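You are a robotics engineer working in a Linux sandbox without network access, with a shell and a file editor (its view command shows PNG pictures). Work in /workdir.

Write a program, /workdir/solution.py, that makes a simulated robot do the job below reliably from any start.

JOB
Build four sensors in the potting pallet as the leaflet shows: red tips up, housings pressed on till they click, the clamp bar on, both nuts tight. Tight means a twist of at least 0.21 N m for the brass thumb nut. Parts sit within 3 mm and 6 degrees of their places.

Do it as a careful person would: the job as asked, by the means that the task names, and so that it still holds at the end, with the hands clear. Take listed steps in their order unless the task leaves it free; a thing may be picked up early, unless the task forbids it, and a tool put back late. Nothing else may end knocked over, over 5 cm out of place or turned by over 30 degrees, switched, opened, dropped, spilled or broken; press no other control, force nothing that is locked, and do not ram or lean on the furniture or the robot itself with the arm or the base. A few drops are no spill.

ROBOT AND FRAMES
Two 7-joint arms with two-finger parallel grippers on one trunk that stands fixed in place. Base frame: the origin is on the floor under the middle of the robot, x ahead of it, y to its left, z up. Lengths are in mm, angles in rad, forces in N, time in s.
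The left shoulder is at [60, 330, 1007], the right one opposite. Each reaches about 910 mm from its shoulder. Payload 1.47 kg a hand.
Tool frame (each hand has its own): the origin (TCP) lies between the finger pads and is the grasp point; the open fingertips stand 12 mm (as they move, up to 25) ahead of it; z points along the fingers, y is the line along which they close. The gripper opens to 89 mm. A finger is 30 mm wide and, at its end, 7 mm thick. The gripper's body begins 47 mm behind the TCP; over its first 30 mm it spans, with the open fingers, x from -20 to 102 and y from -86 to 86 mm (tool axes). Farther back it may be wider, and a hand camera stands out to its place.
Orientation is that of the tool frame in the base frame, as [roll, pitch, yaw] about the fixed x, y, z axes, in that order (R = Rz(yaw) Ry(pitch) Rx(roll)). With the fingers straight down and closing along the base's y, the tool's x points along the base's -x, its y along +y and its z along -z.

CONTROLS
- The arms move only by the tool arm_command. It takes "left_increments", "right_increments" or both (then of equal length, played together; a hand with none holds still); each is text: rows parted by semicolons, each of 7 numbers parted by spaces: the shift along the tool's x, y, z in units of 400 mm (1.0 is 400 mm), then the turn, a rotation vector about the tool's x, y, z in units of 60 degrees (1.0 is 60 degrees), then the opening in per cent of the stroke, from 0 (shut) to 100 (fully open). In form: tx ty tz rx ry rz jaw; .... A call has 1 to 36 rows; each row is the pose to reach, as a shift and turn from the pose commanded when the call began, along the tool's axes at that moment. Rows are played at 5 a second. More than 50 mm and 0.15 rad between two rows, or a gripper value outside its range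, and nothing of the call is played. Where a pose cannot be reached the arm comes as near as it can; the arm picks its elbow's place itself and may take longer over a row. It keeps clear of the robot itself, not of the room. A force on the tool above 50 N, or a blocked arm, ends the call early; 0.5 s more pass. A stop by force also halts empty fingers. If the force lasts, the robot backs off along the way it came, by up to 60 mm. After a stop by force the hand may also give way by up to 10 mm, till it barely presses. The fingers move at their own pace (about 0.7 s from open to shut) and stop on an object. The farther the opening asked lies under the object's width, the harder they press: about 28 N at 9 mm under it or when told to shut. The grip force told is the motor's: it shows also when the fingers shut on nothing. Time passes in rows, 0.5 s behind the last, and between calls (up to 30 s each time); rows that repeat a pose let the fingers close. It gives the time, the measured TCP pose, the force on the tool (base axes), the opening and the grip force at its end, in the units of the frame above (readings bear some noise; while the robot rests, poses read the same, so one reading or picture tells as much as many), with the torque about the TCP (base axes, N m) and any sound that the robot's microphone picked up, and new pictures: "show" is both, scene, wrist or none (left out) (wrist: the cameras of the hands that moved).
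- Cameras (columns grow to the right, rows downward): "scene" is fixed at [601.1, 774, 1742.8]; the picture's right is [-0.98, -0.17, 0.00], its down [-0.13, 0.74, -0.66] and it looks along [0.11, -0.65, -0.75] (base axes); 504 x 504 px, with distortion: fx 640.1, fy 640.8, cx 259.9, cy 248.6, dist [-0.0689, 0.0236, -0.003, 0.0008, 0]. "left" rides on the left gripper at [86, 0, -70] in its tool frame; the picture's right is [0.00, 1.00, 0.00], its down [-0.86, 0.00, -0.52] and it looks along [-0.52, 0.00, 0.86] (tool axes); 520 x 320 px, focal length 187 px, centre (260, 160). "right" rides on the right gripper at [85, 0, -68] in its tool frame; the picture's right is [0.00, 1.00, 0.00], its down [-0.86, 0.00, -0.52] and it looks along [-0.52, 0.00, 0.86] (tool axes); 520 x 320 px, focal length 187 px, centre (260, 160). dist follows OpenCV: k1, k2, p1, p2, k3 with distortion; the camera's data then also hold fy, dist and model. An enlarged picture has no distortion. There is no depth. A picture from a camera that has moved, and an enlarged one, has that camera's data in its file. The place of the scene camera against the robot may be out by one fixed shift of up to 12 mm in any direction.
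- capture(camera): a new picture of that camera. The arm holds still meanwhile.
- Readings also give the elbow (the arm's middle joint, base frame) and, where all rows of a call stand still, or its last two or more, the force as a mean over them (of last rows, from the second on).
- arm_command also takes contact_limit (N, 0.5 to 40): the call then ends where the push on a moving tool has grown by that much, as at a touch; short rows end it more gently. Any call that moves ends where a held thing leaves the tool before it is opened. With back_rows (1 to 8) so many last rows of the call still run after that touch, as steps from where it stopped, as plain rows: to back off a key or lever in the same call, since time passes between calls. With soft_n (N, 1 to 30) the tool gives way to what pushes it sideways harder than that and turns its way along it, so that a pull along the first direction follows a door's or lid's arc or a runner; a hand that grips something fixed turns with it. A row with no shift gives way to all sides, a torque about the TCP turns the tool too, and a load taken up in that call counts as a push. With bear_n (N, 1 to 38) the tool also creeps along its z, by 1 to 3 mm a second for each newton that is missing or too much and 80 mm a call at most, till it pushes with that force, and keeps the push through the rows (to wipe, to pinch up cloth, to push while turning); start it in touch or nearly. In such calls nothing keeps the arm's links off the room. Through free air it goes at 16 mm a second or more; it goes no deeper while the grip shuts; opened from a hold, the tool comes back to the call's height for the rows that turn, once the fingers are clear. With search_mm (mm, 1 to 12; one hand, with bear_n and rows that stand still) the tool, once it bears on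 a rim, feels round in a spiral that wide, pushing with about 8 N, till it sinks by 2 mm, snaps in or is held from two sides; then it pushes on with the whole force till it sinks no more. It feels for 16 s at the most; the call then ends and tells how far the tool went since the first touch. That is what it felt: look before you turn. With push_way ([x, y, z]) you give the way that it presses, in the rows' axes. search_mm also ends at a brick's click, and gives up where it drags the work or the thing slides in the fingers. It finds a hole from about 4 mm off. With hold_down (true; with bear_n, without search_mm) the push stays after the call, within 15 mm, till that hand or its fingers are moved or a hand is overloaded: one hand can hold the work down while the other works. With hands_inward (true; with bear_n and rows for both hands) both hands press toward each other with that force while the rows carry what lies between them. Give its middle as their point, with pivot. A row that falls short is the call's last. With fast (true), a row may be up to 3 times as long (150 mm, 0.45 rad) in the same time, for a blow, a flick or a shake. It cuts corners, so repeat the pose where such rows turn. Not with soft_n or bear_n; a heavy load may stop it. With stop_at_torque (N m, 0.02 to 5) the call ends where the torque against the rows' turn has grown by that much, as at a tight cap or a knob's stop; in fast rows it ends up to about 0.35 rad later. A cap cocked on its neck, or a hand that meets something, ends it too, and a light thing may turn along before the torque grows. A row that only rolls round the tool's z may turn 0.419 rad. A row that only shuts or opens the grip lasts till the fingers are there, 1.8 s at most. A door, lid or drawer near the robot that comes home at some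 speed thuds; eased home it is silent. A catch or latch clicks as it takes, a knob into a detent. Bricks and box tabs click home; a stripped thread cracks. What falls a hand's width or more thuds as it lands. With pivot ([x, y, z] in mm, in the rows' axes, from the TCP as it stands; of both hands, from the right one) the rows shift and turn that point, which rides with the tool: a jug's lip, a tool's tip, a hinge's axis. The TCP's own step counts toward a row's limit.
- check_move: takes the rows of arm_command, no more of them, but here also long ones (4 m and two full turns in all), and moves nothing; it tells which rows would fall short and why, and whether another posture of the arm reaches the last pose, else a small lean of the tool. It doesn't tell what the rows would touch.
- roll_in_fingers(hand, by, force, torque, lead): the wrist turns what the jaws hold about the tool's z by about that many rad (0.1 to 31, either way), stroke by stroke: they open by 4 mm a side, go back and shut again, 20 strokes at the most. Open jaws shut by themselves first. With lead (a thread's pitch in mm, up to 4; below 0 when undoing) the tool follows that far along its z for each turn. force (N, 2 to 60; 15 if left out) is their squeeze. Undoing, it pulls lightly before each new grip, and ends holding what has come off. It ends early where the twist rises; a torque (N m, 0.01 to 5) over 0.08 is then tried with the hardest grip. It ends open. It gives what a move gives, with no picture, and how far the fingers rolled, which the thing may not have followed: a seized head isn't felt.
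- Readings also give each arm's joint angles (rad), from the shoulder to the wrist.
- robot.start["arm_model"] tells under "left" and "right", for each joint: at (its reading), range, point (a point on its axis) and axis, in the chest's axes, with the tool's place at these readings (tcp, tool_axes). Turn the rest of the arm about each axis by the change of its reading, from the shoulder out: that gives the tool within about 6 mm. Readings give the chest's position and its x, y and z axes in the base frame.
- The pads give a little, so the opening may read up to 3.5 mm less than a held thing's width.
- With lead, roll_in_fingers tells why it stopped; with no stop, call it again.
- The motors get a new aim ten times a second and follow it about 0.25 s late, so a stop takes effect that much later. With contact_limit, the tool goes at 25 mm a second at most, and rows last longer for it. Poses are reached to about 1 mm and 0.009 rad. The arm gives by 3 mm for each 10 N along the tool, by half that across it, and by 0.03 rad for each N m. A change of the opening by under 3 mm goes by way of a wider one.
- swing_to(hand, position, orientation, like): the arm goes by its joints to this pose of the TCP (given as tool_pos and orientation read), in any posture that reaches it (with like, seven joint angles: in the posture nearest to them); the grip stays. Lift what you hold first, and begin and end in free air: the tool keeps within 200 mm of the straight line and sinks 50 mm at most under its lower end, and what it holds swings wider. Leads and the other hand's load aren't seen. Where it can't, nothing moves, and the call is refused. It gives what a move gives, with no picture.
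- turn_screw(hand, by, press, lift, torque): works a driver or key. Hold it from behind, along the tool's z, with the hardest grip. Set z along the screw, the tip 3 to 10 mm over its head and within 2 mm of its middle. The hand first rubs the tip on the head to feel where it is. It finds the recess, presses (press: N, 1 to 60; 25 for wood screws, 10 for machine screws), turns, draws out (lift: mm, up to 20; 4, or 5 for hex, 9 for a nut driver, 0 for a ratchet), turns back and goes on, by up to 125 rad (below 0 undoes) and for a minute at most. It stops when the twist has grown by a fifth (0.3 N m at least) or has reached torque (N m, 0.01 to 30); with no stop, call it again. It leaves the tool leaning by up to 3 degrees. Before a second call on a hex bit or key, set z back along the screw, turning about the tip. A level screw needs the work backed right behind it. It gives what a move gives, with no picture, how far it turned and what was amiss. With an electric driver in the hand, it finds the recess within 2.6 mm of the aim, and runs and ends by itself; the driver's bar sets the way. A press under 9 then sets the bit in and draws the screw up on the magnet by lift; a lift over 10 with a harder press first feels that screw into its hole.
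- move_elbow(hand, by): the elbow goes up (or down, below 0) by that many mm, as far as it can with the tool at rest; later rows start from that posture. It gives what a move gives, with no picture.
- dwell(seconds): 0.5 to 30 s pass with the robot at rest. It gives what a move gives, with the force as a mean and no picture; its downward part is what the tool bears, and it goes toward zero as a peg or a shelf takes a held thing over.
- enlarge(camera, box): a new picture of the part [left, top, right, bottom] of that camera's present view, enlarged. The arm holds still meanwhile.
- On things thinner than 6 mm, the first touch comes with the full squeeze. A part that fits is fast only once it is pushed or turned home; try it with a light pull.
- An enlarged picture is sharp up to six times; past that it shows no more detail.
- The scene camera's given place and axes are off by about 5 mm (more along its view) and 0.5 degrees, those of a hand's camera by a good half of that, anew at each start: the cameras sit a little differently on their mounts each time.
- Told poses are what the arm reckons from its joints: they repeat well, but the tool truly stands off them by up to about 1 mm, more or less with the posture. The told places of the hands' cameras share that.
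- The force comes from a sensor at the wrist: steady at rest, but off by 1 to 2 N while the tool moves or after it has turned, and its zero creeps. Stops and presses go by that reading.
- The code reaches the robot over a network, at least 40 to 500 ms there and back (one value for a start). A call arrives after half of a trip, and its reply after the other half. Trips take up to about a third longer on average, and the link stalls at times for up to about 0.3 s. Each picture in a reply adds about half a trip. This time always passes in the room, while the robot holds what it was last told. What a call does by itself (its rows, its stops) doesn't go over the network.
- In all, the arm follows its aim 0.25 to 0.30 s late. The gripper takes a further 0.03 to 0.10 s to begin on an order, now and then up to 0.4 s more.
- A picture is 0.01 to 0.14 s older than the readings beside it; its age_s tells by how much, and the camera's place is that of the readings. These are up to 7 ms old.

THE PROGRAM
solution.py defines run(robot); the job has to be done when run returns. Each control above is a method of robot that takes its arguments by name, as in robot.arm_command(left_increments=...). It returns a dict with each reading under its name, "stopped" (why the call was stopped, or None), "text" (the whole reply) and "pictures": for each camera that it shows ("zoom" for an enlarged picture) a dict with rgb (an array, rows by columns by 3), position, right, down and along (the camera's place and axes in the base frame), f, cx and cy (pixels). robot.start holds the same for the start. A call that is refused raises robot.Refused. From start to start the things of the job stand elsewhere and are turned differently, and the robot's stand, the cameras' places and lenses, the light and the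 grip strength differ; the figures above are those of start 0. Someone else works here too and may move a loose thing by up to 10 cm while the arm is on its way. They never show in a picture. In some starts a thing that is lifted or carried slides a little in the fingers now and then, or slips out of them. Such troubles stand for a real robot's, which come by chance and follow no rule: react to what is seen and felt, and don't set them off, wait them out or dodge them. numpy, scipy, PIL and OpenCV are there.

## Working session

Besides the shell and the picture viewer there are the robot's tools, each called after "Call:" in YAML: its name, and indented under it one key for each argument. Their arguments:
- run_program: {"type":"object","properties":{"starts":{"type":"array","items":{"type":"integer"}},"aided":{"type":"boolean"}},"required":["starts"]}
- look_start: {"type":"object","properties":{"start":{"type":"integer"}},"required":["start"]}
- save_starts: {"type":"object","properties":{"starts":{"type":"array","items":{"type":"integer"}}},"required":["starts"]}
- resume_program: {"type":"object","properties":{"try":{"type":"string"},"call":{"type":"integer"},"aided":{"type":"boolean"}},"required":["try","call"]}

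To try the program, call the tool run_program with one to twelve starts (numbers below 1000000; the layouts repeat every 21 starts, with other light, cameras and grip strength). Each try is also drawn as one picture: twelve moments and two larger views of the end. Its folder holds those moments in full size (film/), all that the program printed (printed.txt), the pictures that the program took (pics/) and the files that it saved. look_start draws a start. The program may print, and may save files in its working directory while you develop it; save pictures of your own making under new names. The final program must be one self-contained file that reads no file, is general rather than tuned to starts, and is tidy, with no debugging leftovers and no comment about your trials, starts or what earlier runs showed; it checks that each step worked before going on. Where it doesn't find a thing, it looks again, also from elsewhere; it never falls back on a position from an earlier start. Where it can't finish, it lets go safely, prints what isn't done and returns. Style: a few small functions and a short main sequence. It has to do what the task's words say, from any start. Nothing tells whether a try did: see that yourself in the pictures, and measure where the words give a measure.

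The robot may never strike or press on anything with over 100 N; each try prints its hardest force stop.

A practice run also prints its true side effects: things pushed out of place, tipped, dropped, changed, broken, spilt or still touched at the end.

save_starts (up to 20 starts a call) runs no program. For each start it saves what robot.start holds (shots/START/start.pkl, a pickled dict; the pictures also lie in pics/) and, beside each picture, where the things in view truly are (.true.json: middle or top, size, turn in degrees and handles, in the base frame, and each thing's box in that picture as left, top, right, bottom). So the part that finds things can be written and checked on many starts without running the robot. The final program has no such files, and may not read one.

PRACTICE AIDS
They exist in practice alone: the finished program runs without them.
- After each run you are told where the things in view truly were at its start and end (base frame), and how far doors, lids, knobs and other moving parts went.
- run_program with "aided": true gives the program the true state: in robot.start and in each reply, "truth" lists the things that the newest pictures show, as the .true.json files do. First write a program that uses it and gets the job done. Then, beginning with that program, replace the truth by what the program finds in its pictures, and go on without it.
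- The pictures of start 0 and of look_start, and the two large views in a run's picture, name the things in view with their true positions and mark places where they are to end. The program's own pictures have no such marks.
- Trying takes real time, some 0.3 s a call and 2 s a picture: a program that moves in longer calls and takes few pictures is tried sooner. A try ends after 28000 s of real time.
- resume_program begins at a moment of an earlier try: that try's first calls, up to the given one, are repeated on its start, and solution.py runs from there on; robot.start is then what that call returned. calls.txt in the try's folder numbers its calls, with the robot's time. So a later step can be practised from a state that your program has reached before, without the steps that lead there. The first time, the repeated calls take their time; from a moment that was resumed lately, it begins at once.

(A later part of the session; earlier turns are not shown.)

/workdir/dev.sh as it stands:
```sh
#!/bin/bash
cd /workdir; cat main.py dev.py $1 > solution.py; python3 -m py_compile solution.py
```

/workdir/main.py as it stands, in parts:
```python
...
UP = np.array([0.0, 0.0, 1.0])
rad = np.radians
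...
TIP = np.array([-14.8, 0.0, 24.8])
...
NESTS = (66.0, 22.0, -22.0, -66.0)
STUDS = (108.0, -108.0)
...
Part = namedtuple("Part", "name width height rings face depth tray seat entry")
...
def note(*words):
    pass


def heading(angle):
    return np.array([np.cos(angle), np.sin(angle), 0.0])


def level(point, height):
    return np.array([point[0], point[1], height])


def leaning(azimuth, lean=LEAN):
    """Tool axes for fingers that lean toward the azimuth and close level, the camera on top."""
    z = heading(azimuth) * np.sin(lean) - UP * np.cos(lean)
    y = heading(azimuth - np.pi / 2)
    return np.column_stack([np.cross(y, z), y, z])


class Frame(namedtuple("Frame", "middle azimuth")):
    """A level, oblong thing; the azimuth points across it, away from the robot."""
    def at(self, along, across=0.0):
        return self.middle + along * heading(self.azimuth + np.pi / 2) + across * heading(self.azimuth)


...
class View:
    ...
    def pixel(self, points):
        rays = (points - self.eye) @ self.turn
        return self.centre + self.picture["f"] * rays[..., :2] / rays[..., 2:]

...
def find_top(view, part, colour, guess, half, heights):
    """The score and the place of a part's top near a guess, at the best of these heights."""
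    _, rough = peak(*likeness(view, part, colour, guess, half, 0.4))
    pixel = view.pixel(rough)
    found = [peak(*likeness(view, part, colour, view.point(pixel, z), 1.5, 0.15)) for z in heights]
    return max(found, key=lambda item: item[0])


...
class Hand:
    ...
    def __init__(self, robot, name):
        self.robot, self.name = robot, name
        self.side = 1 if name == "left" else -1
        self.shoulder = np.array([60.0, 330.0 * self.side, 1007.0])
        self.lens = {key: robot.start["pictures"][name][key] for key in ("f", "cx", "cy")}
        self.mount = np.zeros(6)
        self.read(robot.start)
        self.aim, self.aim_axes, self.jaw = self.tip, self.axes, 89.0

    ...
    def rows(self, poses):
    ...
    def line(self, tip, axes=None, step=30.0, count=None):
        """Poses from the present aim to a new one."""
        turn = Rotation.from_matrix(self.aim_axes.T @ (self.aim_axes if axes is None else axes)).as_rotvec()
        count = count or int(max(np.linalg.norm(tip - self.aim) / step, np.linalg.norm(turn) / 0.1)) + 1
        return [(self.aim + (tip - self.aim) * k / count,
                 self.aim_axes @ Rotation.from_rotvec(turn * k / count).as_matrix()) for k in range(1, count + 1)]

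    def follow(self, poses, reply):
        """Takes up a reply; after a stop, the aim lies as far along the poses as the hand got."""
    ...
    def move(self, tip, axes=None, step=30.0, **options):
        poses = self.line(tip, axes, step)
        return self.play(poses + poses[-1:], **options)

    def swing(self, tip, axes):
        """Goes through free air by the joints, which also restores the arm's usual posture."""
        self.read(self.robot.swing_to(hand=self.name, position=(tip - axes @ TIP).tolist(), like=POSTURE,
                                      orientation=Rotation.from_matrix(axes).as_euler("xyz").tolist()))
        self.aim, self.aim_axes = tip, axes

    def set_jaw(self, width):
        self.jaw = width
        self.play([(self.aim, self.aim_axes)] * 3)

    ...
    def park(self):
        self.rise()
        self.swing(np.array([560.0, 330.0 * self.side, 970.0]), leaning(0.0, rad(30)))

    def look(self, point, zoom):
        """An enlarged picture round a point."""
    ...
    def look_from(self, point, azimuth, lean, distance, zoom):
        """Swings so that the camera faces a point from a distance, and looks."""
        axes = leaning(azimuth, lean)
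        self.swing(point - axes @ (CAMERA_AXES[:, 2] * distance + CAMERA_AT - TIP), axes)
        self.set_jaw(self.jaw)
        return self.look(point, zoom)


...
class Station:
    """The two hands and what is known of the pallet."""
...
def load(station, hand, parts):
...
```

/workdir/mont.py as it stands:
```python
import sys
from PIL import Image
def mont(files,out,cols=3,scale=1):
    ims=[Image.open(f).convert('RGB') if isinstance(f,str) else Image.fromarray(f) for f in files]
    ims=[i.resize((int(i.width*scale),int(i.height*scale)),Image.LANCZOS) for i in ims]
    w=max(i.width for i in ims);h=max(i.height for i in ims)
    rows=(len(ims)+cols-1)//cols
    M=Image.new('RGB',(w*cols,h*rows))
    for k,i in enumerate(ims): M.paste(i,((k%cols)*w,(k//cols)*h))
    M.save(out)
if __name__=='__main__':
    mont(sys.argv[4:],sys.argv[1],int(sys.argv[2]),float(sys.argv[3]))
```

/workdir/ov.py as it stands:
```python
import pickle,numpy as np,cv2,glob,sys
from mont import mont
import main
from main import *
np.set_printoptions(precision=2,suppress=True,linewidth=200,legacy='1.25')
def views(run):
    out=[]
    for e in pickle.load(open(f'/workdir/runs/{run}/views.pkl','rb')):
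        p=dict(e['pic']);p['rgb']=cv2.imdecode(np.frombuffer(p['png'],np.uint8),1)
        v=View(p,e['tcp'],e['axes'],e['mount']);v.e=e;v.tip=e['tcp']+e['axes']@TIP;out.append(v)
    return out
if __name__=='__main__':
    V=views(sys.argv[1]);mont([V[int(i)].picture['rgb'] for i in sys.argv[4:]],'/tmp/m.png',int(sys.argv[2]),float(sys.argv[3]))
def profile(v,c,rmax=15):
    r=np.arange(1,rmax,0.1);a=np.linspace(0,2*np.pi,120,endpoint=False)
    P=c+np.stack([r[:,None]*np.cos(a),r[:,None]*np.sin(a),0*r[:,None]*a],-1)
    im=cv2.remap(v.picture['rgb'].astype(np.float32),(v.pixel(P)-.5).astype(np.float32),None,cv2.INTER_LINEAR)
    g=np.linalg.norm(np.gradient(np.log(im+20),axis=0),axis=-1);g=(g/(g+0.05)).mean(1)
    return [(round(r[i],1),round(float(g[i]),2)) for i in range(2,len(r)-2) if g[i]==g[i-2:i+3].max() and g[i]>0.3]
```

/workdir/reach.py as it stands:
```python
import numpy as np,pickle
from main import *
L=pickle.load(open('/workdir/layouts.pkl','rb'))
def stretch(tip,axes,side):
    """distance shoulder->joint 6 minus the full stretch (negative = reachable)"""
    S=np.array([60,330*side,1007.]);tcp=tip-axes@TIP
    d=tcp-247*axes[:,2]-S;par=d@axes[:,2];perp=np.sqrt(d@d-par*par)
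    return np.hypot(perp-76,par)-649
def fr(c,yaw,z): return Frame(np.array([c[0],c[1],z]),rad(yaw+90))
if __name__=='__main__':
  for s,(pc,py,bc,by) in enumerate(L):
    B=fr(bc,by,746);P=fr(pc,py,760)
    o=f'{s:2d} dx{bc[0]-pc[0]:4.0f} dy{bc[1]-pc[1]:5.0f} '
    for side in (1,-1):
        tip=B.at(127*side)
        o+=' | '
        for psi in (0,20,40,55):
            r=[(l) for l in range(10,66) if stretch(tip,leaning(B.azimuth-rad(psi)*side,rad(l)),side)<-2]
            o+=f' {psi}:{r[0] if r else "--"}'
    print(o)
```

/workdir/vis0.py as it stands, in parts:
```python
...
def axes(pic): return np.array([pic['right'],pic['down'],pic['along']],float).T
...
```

```bash
cd /workdir
cat > clear.py <<'E'
from reach import *
def obstacles(P):
    pts=[];a=np.linspace(0,2*np.pi,24,endpoint=False);ring=np.stack([np.cos(a),np.sin(a),0*a],1)
    for n in NESTS:
        pts+= [level(P.at(n),820)+7.8*ring, level(P.at(n),808)+13*ring]
    for n in STUDS: pts+=[level(P.at(n),829)+4*ring, level(P.at(n),809)+8*ring]
    return np.vstack(pts)
BOX=[((-20,20),(-56,56),(-90,-47)),((-54,40),(-30,30),(-128,-82)),((-42,42),(-42,42),(-250,-88))]
def clearance(tip,axes,pts):
    q=(pts-(tip-axes@TIP))@axes;d=1e9
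    for b in BOX:
        b=np.array(b);e=np.maximum(b[:,0]-q,q-b[:,1]);dd=np.where((e>0).any(1),np.linalg.norm(np.clip(e,0,None),axis=1),e.max(1));d=min(d,dd.min())
    return d
if __name__=='__main__':
  for s,(pc,py,bc,by) in enumerate(L):
    B=fr(bc,by,745);P=fr(pc,py,760)
    o=f'{s:2d} dx{bc[0]-pc[0]:4.0f} dy{bc[1]-pc[1]:5.0f} '
    for side in (1,-1):
        tip=B.at(127*side)
        r=[l for l in range(20,66) if stretch(tip,leaning(B.azimuth,rad(l)),side)<-4]
        if not r: o+=' | ---'; continue
        l=r[0];o+=f' | lean {l} clear {clearance(tip,leaning(B.azimuth,rad(l)),obstacles(P)):5.1f} (+3: {clearance(tip,leaning(B.azimuth,rad(l+3)),obstacles(P)):5.1f})'
    o+='  studs '+' '.join(f'{np.hypot(*(P.at(108*s)[:2]-[60,330*s])):.0f}' for s in (1,-1))
    print(o)
E
python3 clear.py
```

```text
 0 dx 133 dy   40  | lean 37 clear  48.5 (+3:  45.3) | lean 30 clear  17.0 (+3:  10.7)  studs 725 693
 1 dx 119 dy  -66  | lean 41 clear   2.4 (+3:  -4.8) | lean 28 clear  45.9 (+3:  41.7)  studs 719 737
 2 dx 118 dy   44  | lean 23 clear  26.2 (+3:  21.8) | lean 33 clear  29.4 (+3:  22.3)  studs 736 686
 3 dx 143 dy  -46  | lean 37 clear  -2.1 (+3:  -3.3) | lean 35 clear  65.7 (+3:  60.3)  studs 728 696
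 4 dx  96 dy   -6  | lean 27 clear  13.0 (+3:   6.6) | lean 27 clear  -3.7 (+3:  -7.9)  studs 718 740
 5 dx 103 dy  -34  | lean 30 clear  -5.3 (+3: -11.3) | lean 27 clear  31.9 (+3:  27.7)  studs 730 724
 6 dx 111 dy   -6  | lean 27 clear  11.4 (+3:   5.1) | lean 25 clear  29.2 (+3:  22.6)  studs 720 702
 7 dx 112 dy    7  | lean 27 clear  34.3 (+3:  27.8) | lean 23 clear  10.0 (+3:   4.0)  studs 698 713
 8 dx 131 dy  -22  | lean 32 clear  54.4 (+3:  47.7) | lean 24 clear   9.0 (+3:   3.2)  studs 670 730
 9 dx 166 dy  106  | lean 20 clear  59.5 (+3:  52.8) | ---  studs 677 682
10 dx 114 dy   48  | lean 20 clear  39.7 (+3:  34.9) | lean 27 clear  31.3 (+3:  24.9)  studs 698 681
11 dx 134 dy  -31  | lean 32 clear   2.8 (+3:  -3.8) | lean 29 clear  62.3 (+3:  55.3)  studs 724 683
12 dx 107 dy  -71  | lean 29 clear  13.6 (+3:   7.7) | lean 20 clear  55.4 (+3:  52.2)  studs 693 723
13 dx 108 dy   12  | lean 26 clear  27.8 (+3:  21.1) | lean 32 clear  -4.9 (+3: -11.3)  studs 708 741
14 dx 117 dy -110  | lean 39 clear  16.0 (+3:   8.6) | lean 20 clear  83.4 (+3:  78.8)  studs 697 672
15 dx 109 dy  -69  | lean 24 clear   6.7 (+3:   2.4) | lean 27 clear  72.2 (+3:  69.0)  studs 702 713
16 dx 104 dy   51  | lean 21 clear  40.2 (+3:  36.0) | lean 32 clear   4.5 (+3:  -2.1)  studs 715 723
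17 dx 131 dy   -1  | lean 34 clear  18.8 (+3:  11.4) | lean 29 clear  30.8 (+3:  23.7)  studs 718 701
18 dx 136 dy  -94  | lean 39 clear  22.9 (+3:  15.1) | lean 20 clear  86.0 (+3:  81.6)  studs 690 692
19 dx 118 dy  -87  | lean 34 clear  -3.1 (+3:  -4.8) | lean 27 clear  86.9 (+3:  82.9)  studs 721 709
```

```bash
cd /workdir && python3 - <<'E'
import pickle,numpy as np,cv2
from mont import mont
from reach import *
ims=[]
for s in range(20):
    S=pickle.load(open(f'shots/{s}/start.pkl','rb'));p=S['pictures']['scene']
    if s==0: print(p.keys())
    xs=np.arange(1000,480,-1.0);ys=np.arange(420,-420,-1.0)
    P=np.stack(np.broadcast_arrays(xs[:,None],ys[None,:],750.),-1)
    R=np.array([p['right'],p['down'],p['along']]);q=(P-p['position'])@R.T
    K=np.array([[p['f'],0,p['cx']],[0,p.get('fy',p['f']),p['cy']],[0,0,1]])
    uv=cv2.projectPoints(q.reshape(-1,1,3),np.zeros(3),np.zeros(3),K,np.array(p.get('dist',[0]*5),float))[0].reshape(*q.shape[:2],2).astype(np.float32)
    im=cv2.remap(np.array(p['rgb']),uv,None,cv2.INTER_LINEAR)
    for x in (600,700,800,900): cv2.line(im,(0,1000-x),(15,1000-x),(255,255,255),1)
    cv2.putText(im,str(s),(20,500),0,1.2,(255,255,0),2)
    ims.append(im[...,::-1].copy())
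ims=[cv2.resize(i,None,fx=.5,fy=.5,interpolation=cv2.INTER_AREA) for i in ims]
cv2.imwrite('/tmp/m.png',np.vstack([np.hstack(ims[i:i+4]) for i in range(0,20,4)]))
E
```

```text
dict_keys(['position', 'right', 'down', 'along', 'f', 'cx', 'cy', 'fy', 'dist', 'model', 'age_s', 'rgb'])
```

View /tmp/m.png

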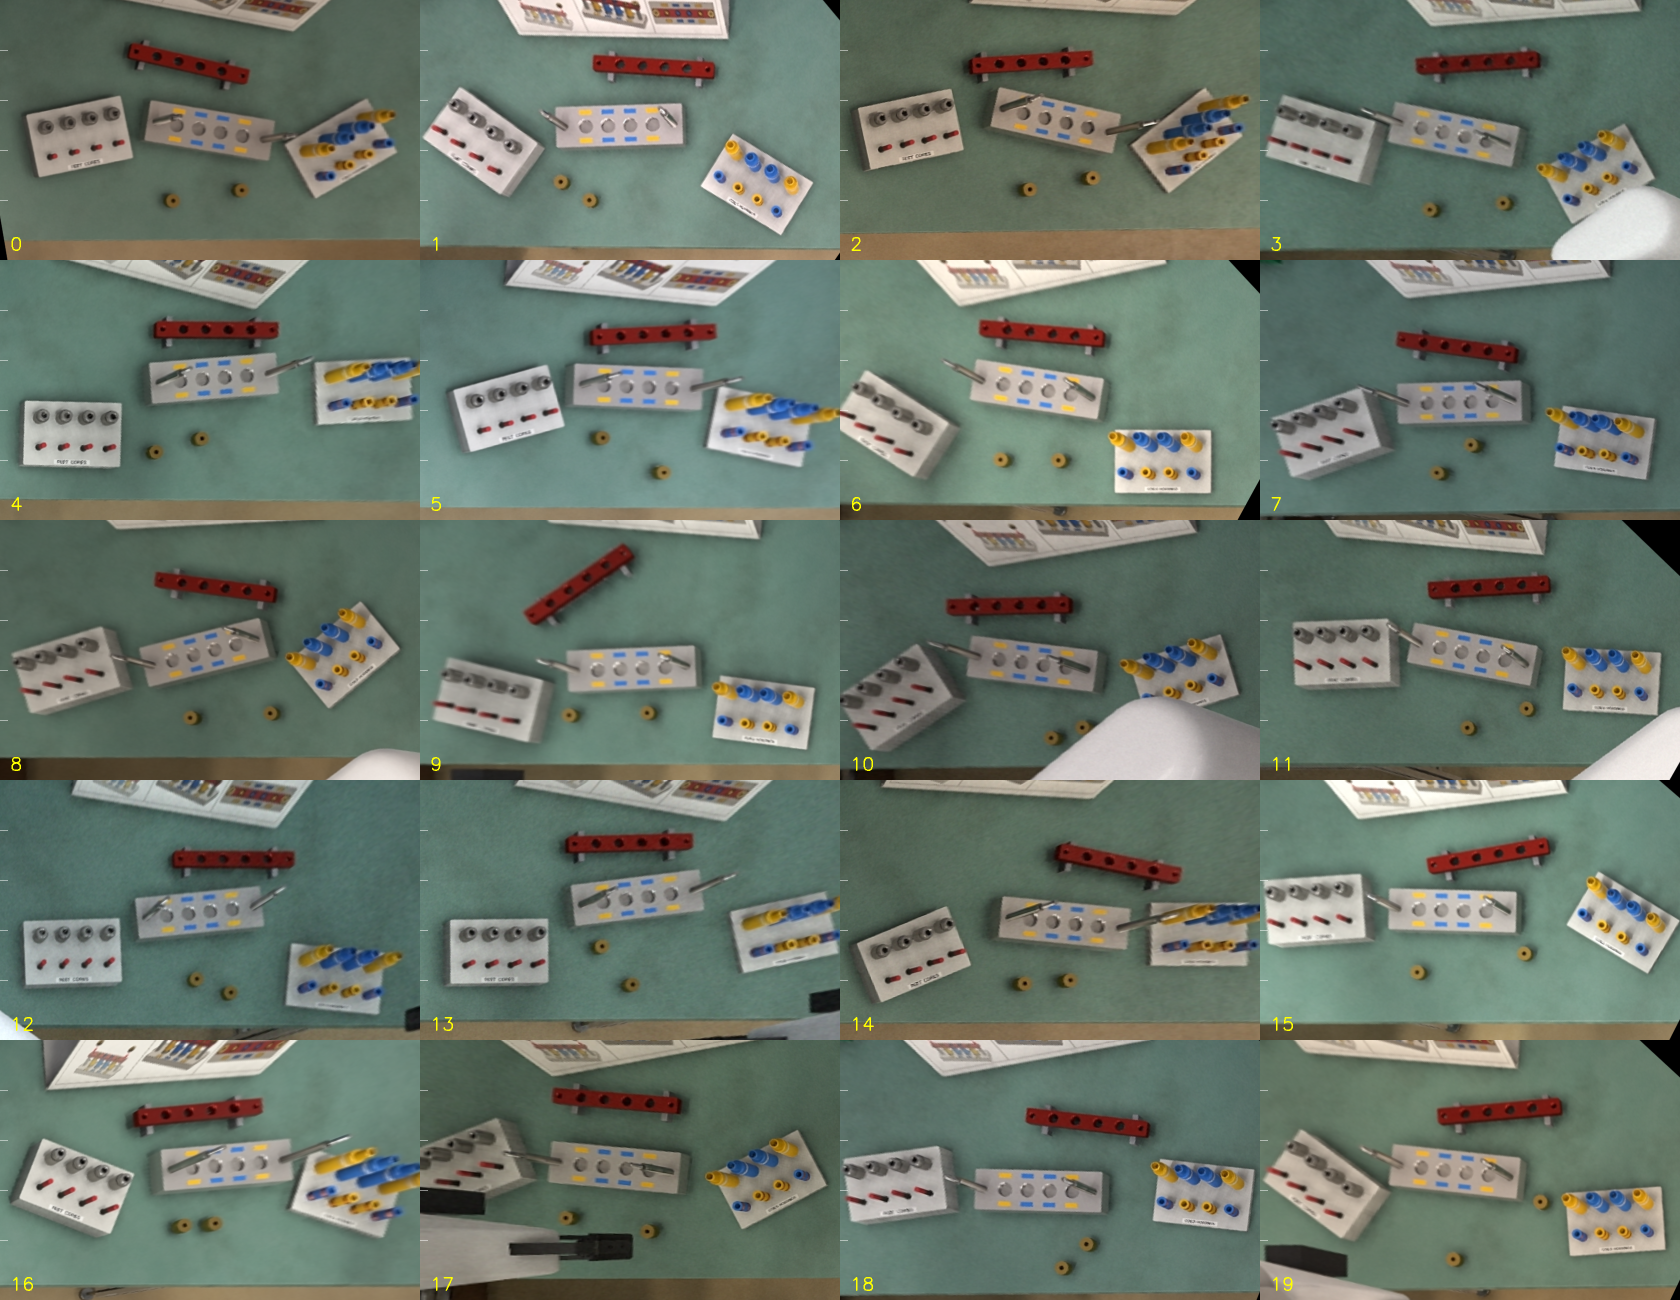

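```bash
cd /workdir && cat > clear2.py <<'E'
from clear import *
for s,(pc,py,bc,by) in enumerate(L):
    B=fr(bc,by,746);P=fr(pc,py,760)
    o=f'{s:2d} dx{bc[0]-pc[0]:4.0f} dy{bc[1]-pc[1]:5.0f} '
    for side in (1,-1):
        o+=' | '
        for w in (0,30,60,88):
            tip=B.at((127+w/2)*side)
            r=[l for l in range(20,66) if stretch(tip,leaning(B.azimuth,rad(l)),side)<-3]
            if not r: o+='   ---  '; continue
            l=r[0];o+=f' {l}:{clearance(tip,leaning(B.azimuth,rad(l)),obstacles(P)):4.0f}'
    print(o)
E
python3 clear2.py; python3 - <<'E'
import cv2
ims=[cv2.imread(f'/workdir/runs/011_start1/film/{n}') for n in sorted(__import__('os').listdir('/workdir/runs/011_start1/film'))]
print(ims[0].shape)
E
ls runs/011_start1/film
```

```text
 0 dx 133 dy   40  |  37:  49 37:  62 37:  76 38:  88 |  30:  17 27:  21 25:  25 22:  31
 1 dx 119 dy  -66  |  40:   5 39:   8 37:  12 36:  15 |  28:  46 27:  59 26:  73 25:  87
 2 dx 118 dy   44  |  23:  27 22:  39 21:  52 20:  66 |  32:  32 31:  36 30:  44 29:  48
 3 dx 143 dy  -46  |  37:  -1 35:   2 33:   7 31:  11 |  34:  68 33:  80 33:  90 32: 102
 4 dx  96 dy   -6  |  27:  13 25:  18 24:  23 23:  34 |  27:  -3 25:   7 24:  19 23:  30
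 5 dx 103 dy  -34  |  29:  -3 28:  -1 26:   3 25:   5 |  27:  32 26:  44 26:  55 25:  68
 6 dx 111 dy   -6  |  27:  12 26:  15 25:  25 25:  35 |  24:  32 23:  34 22:  40 20:  50
 7 dx 112 dy    7  |  27:  35 26:  44 26:  54 26:  64 |  23:  10 21:  14 20:  16 20:  19
 8 dx 131 dy  -22  |  32:  55 31:  62 31:  65 30:  72 |  24:   9 22:  20 21:  33 20:  44
 9 dx 166 dy  106  |  20:  60 20:  61 20:  65 20:  72 |    ---     ---     ---     ---  
10 dx 114 dy   48  |  20:  40 20:  50 20:  62 20:  74 |  27:  32 25:  36 24:  41 23:  46
11 dx 134 dy  -31  |  32:   3 30:   8 28:  12 27:  14 |  29:  63 28:  73 27:  84 27:  94
12 dx 107 dy  -71  |  29:  14 27:  22 26:  24 25:  26 |  20:  56 20:  68 20:  82 20:  93
13 dx 108 dy   12  |  26:  28 25:  33 24:  43 23:  54 |  31:  -2 30:  -0 29:   7 28:  19
14 dx 117 dy -110  |  38:  19 37:  22 36:  28 35:  30 |  20:  84 20:  95 20: 107 20: 118
15 dx 109 dy  -69  |  24:   8 22:  10 20:   4 20:   4 |  26:  74 26:  87 26: 100 26: 111
16 dx 104 dy   51  |  21:  40 20:  53 20:  63 20:  74 |  31:   7 30:   9 29:  12 29:  12
17 dx 131 dy   -1  |  34:  19 33:  25 32:  37 32:  47 |  28:  34 27:  36 25:  41 24:  48
18 dx 136 dy  -94  |  39:  24 38:  28 36:  34 35:  37 |  20:  86 20:  97 20: 108 20: 119
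19 dx 118 dy  -87  |  34:  -3 31:   1 29:   5 28:  -1 |  26:  89 26: 101 26: 114 25: 127
(400, 640, 3)
00_0s.png
01_24s.png
02_43s.png
03_66s.png
04_84s.png
05_112s.png
06_131s.png
07_161s.png
08_180s.png
09_219s.png
10_243s.png
11_277s.png
```

```bash
cd /workdir
cat > t2.py <<'E'

def play2(tracks, **options):
    hands = list(tracks); n = len(tracks[hands[0]])
    for first in range(0, n, 36):
        b = {h: tracks[h][first:first+36] for h in hands}
        reply = hands[0].robot.arm_command(**{h.name+"_increments": h.rows(b[h]) for h in hands}, **options)
        for h in hands: h.follow(b[h], reply)
        if reply["stopped"]: return False
    return True

def carry(hands, start, goal, step=20, **options):
    turn, shift = goal.azimuth - start.azimuth, goal.middle - start.middle
    count = int(max(np.linalg.norm(shift)/step, abs(turn)/0.05)) + 1
    ks = [*(np.arange(1, count+1)/count), 1.0]
    spin = lambda k: Rotation.from_rotvec(UP*turn*k).as_matrix()
    return play2({h: [(start.middle + shift*k + spin(k) @ (h.aim - start.middle), spin(k) @ h.aim_axes) for k in ks] for h in hands}, **options)

def both(hands, shifts, step=20, **options):
    count = int(max(np.linalg.norm(s) for s in shifts)/step)+1
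    return play2({h: (lambda p: p+p[-1:])(h.line(h.aim+s, count=count)) for h, s in zip(hands, shifts)}, **options)

def trial(robot):
    st = Station(robot); H = [st.left, st.right]
    st.left.mount = np.array([-0.37,-1.36,-2.25,-0.14,-0.23,0.46]); st.right.mount = np.array([1.6,-0.84,-0.63,0.24,-0.03,0.2])
    for h in H: h.park()
    P = Frame(np.array([752.8, 17.3, 760.]), rad(2.19)); B = Frame(np.array([872., -49., 760.]), rad(-3))
    def say(w): note(w, *[x for h in H for x in (h.name, h.tip - h.aim, h.force, h.opening, np.degrees(Rotation.from_matrix(h.axes @ h.aim_axes.T).as_rotvec()))])
    st.right.look_from(np.array([850., 0, 760]), rad(20), rad(40), 330, 1.5); st.right.park()
    for h, w, lean in ((st.left, 88, 38), (st.right, 0, 30)):
        h.set_jaw(w)
        h.swing(level(B.at(h.side*(137+w/2), -50), 875), leaning(B.azimuth, rad(lean)))
        h.move(level(B.at(h.side*(137+w/2)), 810))
    for h in H: h.look(B.at(h.side*50), 2)
    say("hover")
    both(H, [-UP*64]*2, step=8, contact_limit=5)
    say("down")
    for h in H: h.look(B.at(h.side*60), 2)
    y = heading(B.azimuth+np.pi/2)
    both(H, [-y*8, y*8], step=3); say("in 8")
    for k in range(7):
        both(H, [-y*1.5, y*1.5], step=3); say("in")
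        if min(-h.side*-1*(h.force@y) for h in H) > 16: break
    both(H, [UP*20]*2, step=5); say("up")
    for h in H: h.look(B.at(h.side*60)+UP*20, 2)
    both(H, [UP*90]*2, step=15); say("up")
    robot.capture(camera="scene")
    B = Frame(B.middle+UP*110, B.azimuth)
    G = Frame(level(P.at(0, -60), 870), P.azimuth)
    carry(H, B, G); say("carried")
    for h in H:
        h.look(G.at(h.side*60), 2); h.look(P.at(h.side*20), 2); h.look(P.at(h.side*20), 1.01)
    G2 = Frame(level(P.middle, 842), P.azimuth)
    carry(H, G, Frame(level(P.middle, 870), P.azimuth)); both(H, [-UP*28]*2, step=7); say("over")
    for h in H:
        h.look(G2.at(h.side*90), 3)
    for k in range(8):
        both(H, [-UP*4]*2, step=2); say(f"down {842-4*k-4}")
        if max(h.force[2] for h in H) > 12: break
    for h in H:
        h.look(level(G2.at(h.side*90), 816), 3)
    both(H, [y*12, -y*12], step=2); say("released")
    both(H, [UP*60]*2)
    for h in H:
        h.look(level(G2.at(h.side*90), 816), 3)
        h.park()
E
./dev.sh t2.py
```

```text
(no output)
```

Call:
run_program:
  starts: [1]

```text
start 1: the program ran to its end; ended at 75 s after 59 calls; force stops 0; side effects: none; picture: runs/012_start1/film.png
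truly, at the start (base frame, mm): potting pallet middle [753.0, 17.0, 784.0], turned -88.0 degrees; sensor foot middle [782.0, 325.0, 772.0], turned -126.0 degrees; red-tipped core middle [735.0, 359.0, 765.0], turned -126.0 degrees; yellow coil middle [630.0, -221.0, 759.0], turned -121.0 degrees; sensor foot middle [756.0, 290.0, 772.0], turned -126.0 degrees; red-tipped core middle [709.0, 324.0, 765.0], turned -126.0 degrees; blue coil middle [652.0, -183.0, 759.0], turned -121.0 degrees; sensor foot middle [731.0, 254.0, 772.0], turned -126.0 degrees; red-tipped core middle [684.0, 288.0, 765.0], turned -126.0 degrees; blue coil middle [584.0, -296.0, 759.0], turned -121.0 degrees; sensor foot middle [705.0, 218.0, 772.0], turned -126.0 degrees; red-tipped core middle [658.0, 252.0, 765.0], turned -126.0 degrees; yellow coil middle [607.0, -258.0, 759.0], turned -121.0 degrees; clamp bar middle [872.0, -49.0, 756.0], turned -93.0 degrees; yellow sensor housing middle [634.0, -326.0, 773.0], turned -121.0 degrees; blue sensor housing middle [657.0, -288.0, 773.0], turned -121.0 degrees
truly, at the end (base frame, mm): potting pallet middle [753.0, 17.0, 784.0], turned -88.0 degrees; sensor foot middle [782.0, 325.0, 772.0], turned -126.0 degrees; red-tipped core middle [735.0, 359.0, 765.0], turned -126.0 degrees; yellow coil middle [630.0, -221.0, 759.0], turned -121.0 degrees; sensor foot middle [756.0, 290.0, 772.0], turned -126.0 degrees; red-tipped core middle [709.0, 324.0, 765.0], turned -126.0 degrees; blue coil middle [652.0, -183.0, 759.0], turned -121.0 degrees; sensor foot middle [731.0, 254.0, 772.0], turned -126.0 degrees; red-tipped core middle [684.0, 288.0, 765.0], turned -126.0 degrees; blue coil middle [584.0, -296.0, 759.0], turned -121.0 degrees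; sensor foot middle [705.0, 218.0, 772.0], turned -126.0 degrees; red-tipped core middle [658.0, 252.0, 765.0], turned -126.0 degrees; yellow coil middle [607.0, -258.0, 759.0], turned -121.0 degrees; clamp bar middle [739.0, 28.0, 801.0], turned -93.0 degrees; yellow sensor housing middle [634.0, -326.0, 773.0], turned -121.0 degrees; blue sensor housing middle [657.0, -288.0, 773.0], turned -121.0 degrees
```

```bash
cd /workdir && cut -c1-220 runs/012_start1/log.txt; python3 ov.py 012_start1 4 0.75 0 1 2 3 4 5 6 7 8 9 10 11 12 13 14 15 16 17 18
```

```text
[14 t26 v2] hover left [-0.18  0.44  0.34] [0.1 1.  0.8] 88.90 [-0.03  0.01 -0.11] right [0.09 0.14 0.52] [-0.3  0.3 -1.7] 0.00 [ 0.02 -0.08 -0.2 ]
[15 t30 v2] down left [-0.58 -0.26 -0.26] [0.2 0.1 0.2] 88.90 [-0.03  0.01 -0.11] right [-0.03 -0.15 -0.18] [0.  0.3 0. ] 0.00 [ 0.03 -0.02 -0.08]
[18 t32 v4] in 8 left [-0.06  0.93 -0.16] [ 0.5  2.1 -0.1] 88.90 [-0.03  0.01 -0.11] right [ 0.04 -0.69  0.22] [-0.1 -1.9  0.5] 0.00 [-0.08 -0.02 -0.14]
[19 t33 v4] in left [-0.48  0.32 -0.96] [ 0.   2.4 -0.6] 88.90 [ 0.16  0.   -0.08] right [ 0.27 -0.59  0.42] [ 0.  -2.6  0.5] 0.00 [-0.08 -0.02 -0.14]
[20 t34 v4] in left [0.   1.12 0.14] [-0.2  2.5 -0.5] 88.90 [ 0.16  0.   -0.14] right [-0.11 -1.19  0.12] [ 0.  -2.7  0.2] 0.00 [-0.08 -0.02 -0.14]
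[21 t35 v4] in left [-0.12  1.02 -0.66] [ 0.2  2.3 -0.6] 88.90 [ 0.16  0.   -0.08] right [ 0.18 -1.64  0.42] [ 0.  -3.1  0.5] 0.00 [-0.18  0.04 -0.2 ]
[22 t36 v4] in left [ 0.16  1.41 -0.46] [ 0.   3.4 -0.7] 88.90 [ 0.16  0.   -0.2 ] right [ 0.1  -2.13  0.22] [-0.3 -3.8  0.4] 0.00 [-0.18  0.04 -0.2 ]
[23 t37 v4] in left [ 0.14  2.51 -0.86] [ 0.1  4.1 -0.3] 88.50 [ 0.16  0.   -0.2 ] right [ 0.42 -2.88  0.22] [ 0.  -4.4  0.2] 0.00 [-0.28  0.05 -0.25]
[24 t38 v4] in left [ 0.42  2.83 -0.46] [ 0.   4.7 -0.3] 88.10 [ 0.21  0.   -0.16] right [ 0.29 -3.93  0.22] [ 0.1 -5.1  0.3] 0.00 [-0.38 -0.06 -0.31]
[25 t39 v4] in left [ 0.8   3.23 -0.76] [ 0.   5.7 -0.4] 88.10 [ 0.21  0.   -0.16] right [ 0.29 -5.1   0.02] [ 0.  -6.1  0.7] 0.00 [-0.33 -0.01 -0.28]
[26 t41 v4] up left [ 0.5   3.93 -0.26] [-0.3  5.3 -0.6] 87.80 [ 0.21  0.   -0.16] right [ 0.23 -4.35 -1.88] [-0.1 -5.6 -0.6] 0.00 [-0.42  0.11 -0.34]
[29 t44 v6] up left [ 1.15  4.06 -0.25] [ 0.2  5.3 -0.4] 88.10 [ 0.25 -0.12 -0.01] right [ 0.43 -4.05 -1.98] [ 0.2 -5.6 -0.8] 0.00 [-0.42  0.11 -0.34]
[30 t44 v6]   >> capture taken
[31 t47 v6] carried left [ 0.27  3.88 -0.84] [-0.8  5.7 -0.2] 88.10 [ 0.26 -0.21  0.01] right [ 0.4  -4.77 -1.88] [ 0.6 -5.7 -0.5] 0.00 [-0.53  0.01 -0.37]
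[39 t51 v12] over left [ 0.62  4.49 -0.24] [-0.2  5.  -0.4] 88.10 [ 0.26 -0.21  0.13] right [ 0.58 -4.86 -0.98] [ 0.4 -5.  -0.5] 0.00 [-0.52 -0.04 -0.37]
[42 t53 v14] down 838 left [0.82 3.99 0.36] [ 0.1  4.9 -0.2] 88.10 [ 0.26 -0.21  0.13] right [ 0.78 -5.06 -0.78] [ 0.6 -5.2 -0.6] 0.00 [-0.52 -0.04 -0.37]
[43 t54 v14] down 834 left [ 0.22  3.99 -0.04] [-0.3  5.1 -0.2] 88.10 [ 0.26 -0.21  0.13] right [ 1.62 -4.46  3.02] [ 0.3 -5.9  3.9] 0.00 [-0.32 -0.32 -0.37]
[44 t56 v14] down 830 left [1.18 2.95 2.17] [-0.1  5.   2.2] 87.80 [-0.01 -0.33  0.08] right [ 1.76 -4.56  2.12] [ 0.7 -6.   2.5] 0.00 [-0.32 -0.21 -0.37]
[45 t57 v14] down 826 left [1.07 2.67 3.68] [-0.8  4.5  3.9] 87.80 [-0.19 -0.51  0.05] right [ 1.42 -4.53  3.12] [-0.2 -6.   3.7] 0.00 [-0.27 -0.32 -0.35]
[46 t58 v14] down 822 left [1.07 1.92 5.38] [-1.6  4.4  4.8] 87.40 [-0.28 -0.51 -0.02] right [ 2.2  -4.38  6.42] [-1.6 -6.9  7.7] 0.00 [-0.16 -0.49 -0.29]
[47 t60 v14] down 818 left [1.53 0.95 5.19] [-3.   3.9  5.6] 87.40 [-0.36 -0.63 -0.32] right [ 3.91 -5.25  7.32] [ 2.2 -6.4  7.3] 0.00 [-0.1  -0.71 -0.49]
[48 t61 v14] down 814 left [1.62 0.2  8.6 ] [-3.4  3.6  8.8] 87.00 [-0.67 -0.82 -0.34] right [ 4.84 -5.53  9.32] [ 3.1 -6.9  8. ] 0.00 [-0.05 -0.77 -0.52]
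[49 t63 v14] down 810 left [ 2.27 -1.72 11.82] [-5.   2.8 12.8] 87.00 [-1.06 -1.12 -0.66] right [ 1.72 -6.23  3.12] [ 1.3 -7.4  3.1] 0.00 [-0.27 -0.32 -0.46]
[52 t66 v16] released left [ 0.22 -7.79 12.62] [-8.2 -1.9 13.7] 88.10 [-1.38 -1.07 -1.14] right [ 0.23 -0.41  0.12] [-0.4 -1.5  1. ] 0.00 [-0.18 -0.09 -0.12]
```

View /tmp/m.png

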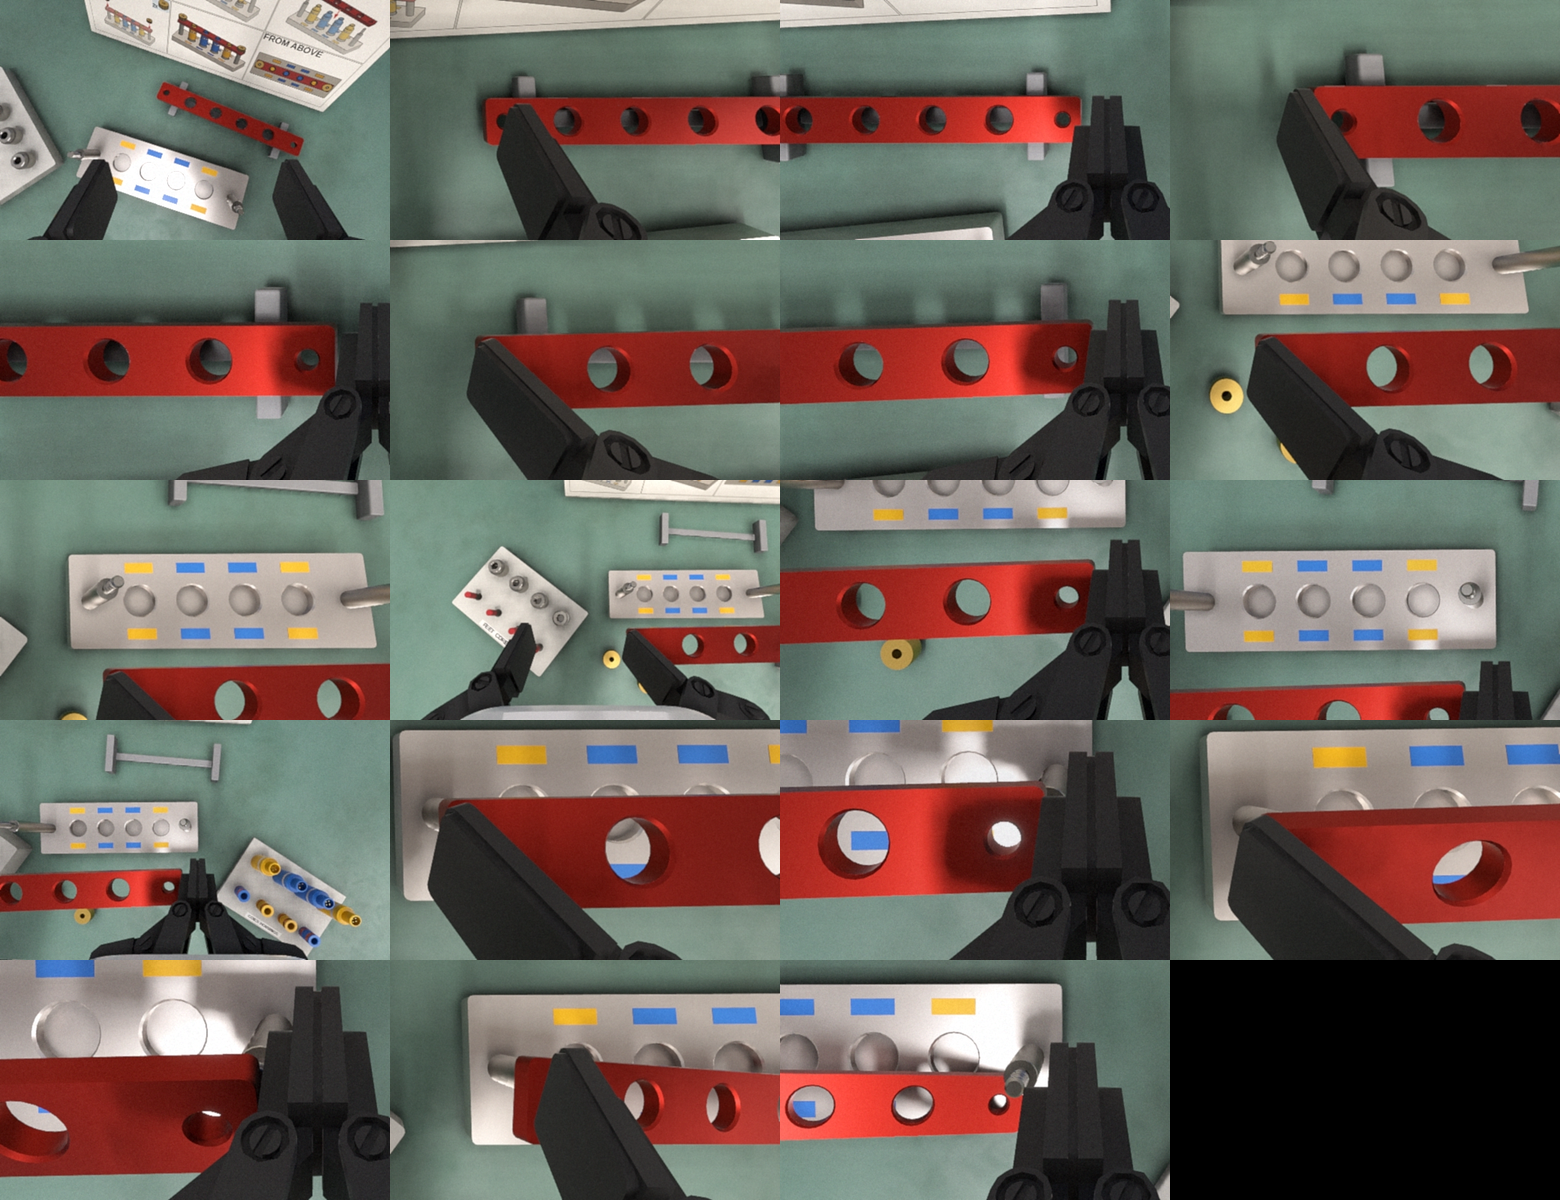

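```bash
cd /workdir && cat > a1.py <<'E'
from ov import *
V=views('012_start1')
B=Frame(np.array([872., -49., 760.]), rad(-3));P=Frame(np.array([752.8, 17.3, 760.]), rad(2.19))
for i in (1,2,3,4):
    v=V[i]
    for a in (108,66,22,-22,-66,-108):
        H=Part('hole',0,0,(8.8 if abs(a)<100 else 4.8,),11.5 if abs(a)<100 else 7,0,0,0,0)
        px=v.pixel(B.at(a))
        if not(30<px[0]<490): continue
        s,p=find_top(v,H,'red',B.at(a),6,[760])
        print(i,a,round(s,2),p-B.at(a),profile(v,p))
# finger silhouettes in tool axes: plane x=15 (upper edge)
ims=[]
for i in (1,3,5,7,13,15,2,4,6,10,14,16):
    v=V[i];ys=np.arange(-70,70,.25);zs=np.arange(40,-50,-.25)
    Q=np.stack(np.broadcast_arrays(15.,ys[None,:],zs[:,None]),-1)
    im=cv2.remap(v.picture['rgb'],(v.pixel(v.tcp+Q@v.axes.T)-.5).astype(np.float32),None,cv2.INTER_LINEAR)
    im=(255*(im/255.)**.6).astype(np.uint8)
    for y in (-51.5,-44.5,-7,0,7,44.5,51.5): cv2.line(im,(int((y+70)*4),40),(int((y+70)*4),70),(0,255,0),1)
    ims.append(im)
mont(ims,'/tmp/m.png',3,1)
E
python3 a1.py
```

```text
1 108 0.07 [7.27 6.59 0.  ] [(6.9, 0.31), (7.5, 0.32), (8.4, 0.31), (9.2, 0.31)]
1 66 0.45 [-0.77  0.57  0.  ] [(4.4, 0.3), (9.1, 0.55)]
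1 22 0.48 [-0.71  0.56 -0.  ] [(3.0, 0.4), (8.9, 0.55)]
1 -22 0.54 [-0.82  0.61 -0.  ] [(2.4, 0.34), (3.6, 0.31), (8.7, 0.62)]
2 22 0.51 [0.14 0.17 0.  ] [(2.2, 0.3), (3.5, 0.32), (9.0, 0.58)]
2 -22 0.52 [-0.04  0.1   0.  ] [(5.1, 0.34), (9.0, 0.58)]
2 -66 0.53 [-0.1   0.11  0.  ] [(9.0, 0.59)]
2 -108 0.56 [-0.64 -0.13 -0.  ] [(4.9, 0.62)]
3 108 0.22 [ 0.2  -0.86  0.  ] [(1.5, 0.33), (3.1, 0.39), (4.6, 0.49)]
3 66 0.55 [-0.68  0.94  0.  ] [(1.9, 0.37), (2.7, 0.42), (3.0, 0.41), (4.2, 0.36), (5.2, 0.34), (6.2, 0.31), (9.0, 0.65)]
4 -22 0.59 [-0.4  -0.58  0.  ] [(2.3, 0.4), (2.9, 0.34), (3.7, 0.31), (4.3, 0.32), (4.9, 0.3), (5.7, 0.32), (7.0, 0.31), (7.5, 0.33), (8.9, 0.7)]
4 -66 0.53 [-0.29 -0.42 -0.  ] [(4.1, 0.35), (4.7, 0.37), (5.5, 0.34), (9.0, 0.66), (10.7, 0.37)]
4 -108 0.55 [-0.22 -0.01  0.  ] [(2.2, 0.36), (2.7, 0.33), (4.9, 0.65), (6.0, 0.36), (11.5, 0.33), (12.1, 0.33), (13.0, 0.33), (13.3, 0.35), (14.4, 0.32)]
```

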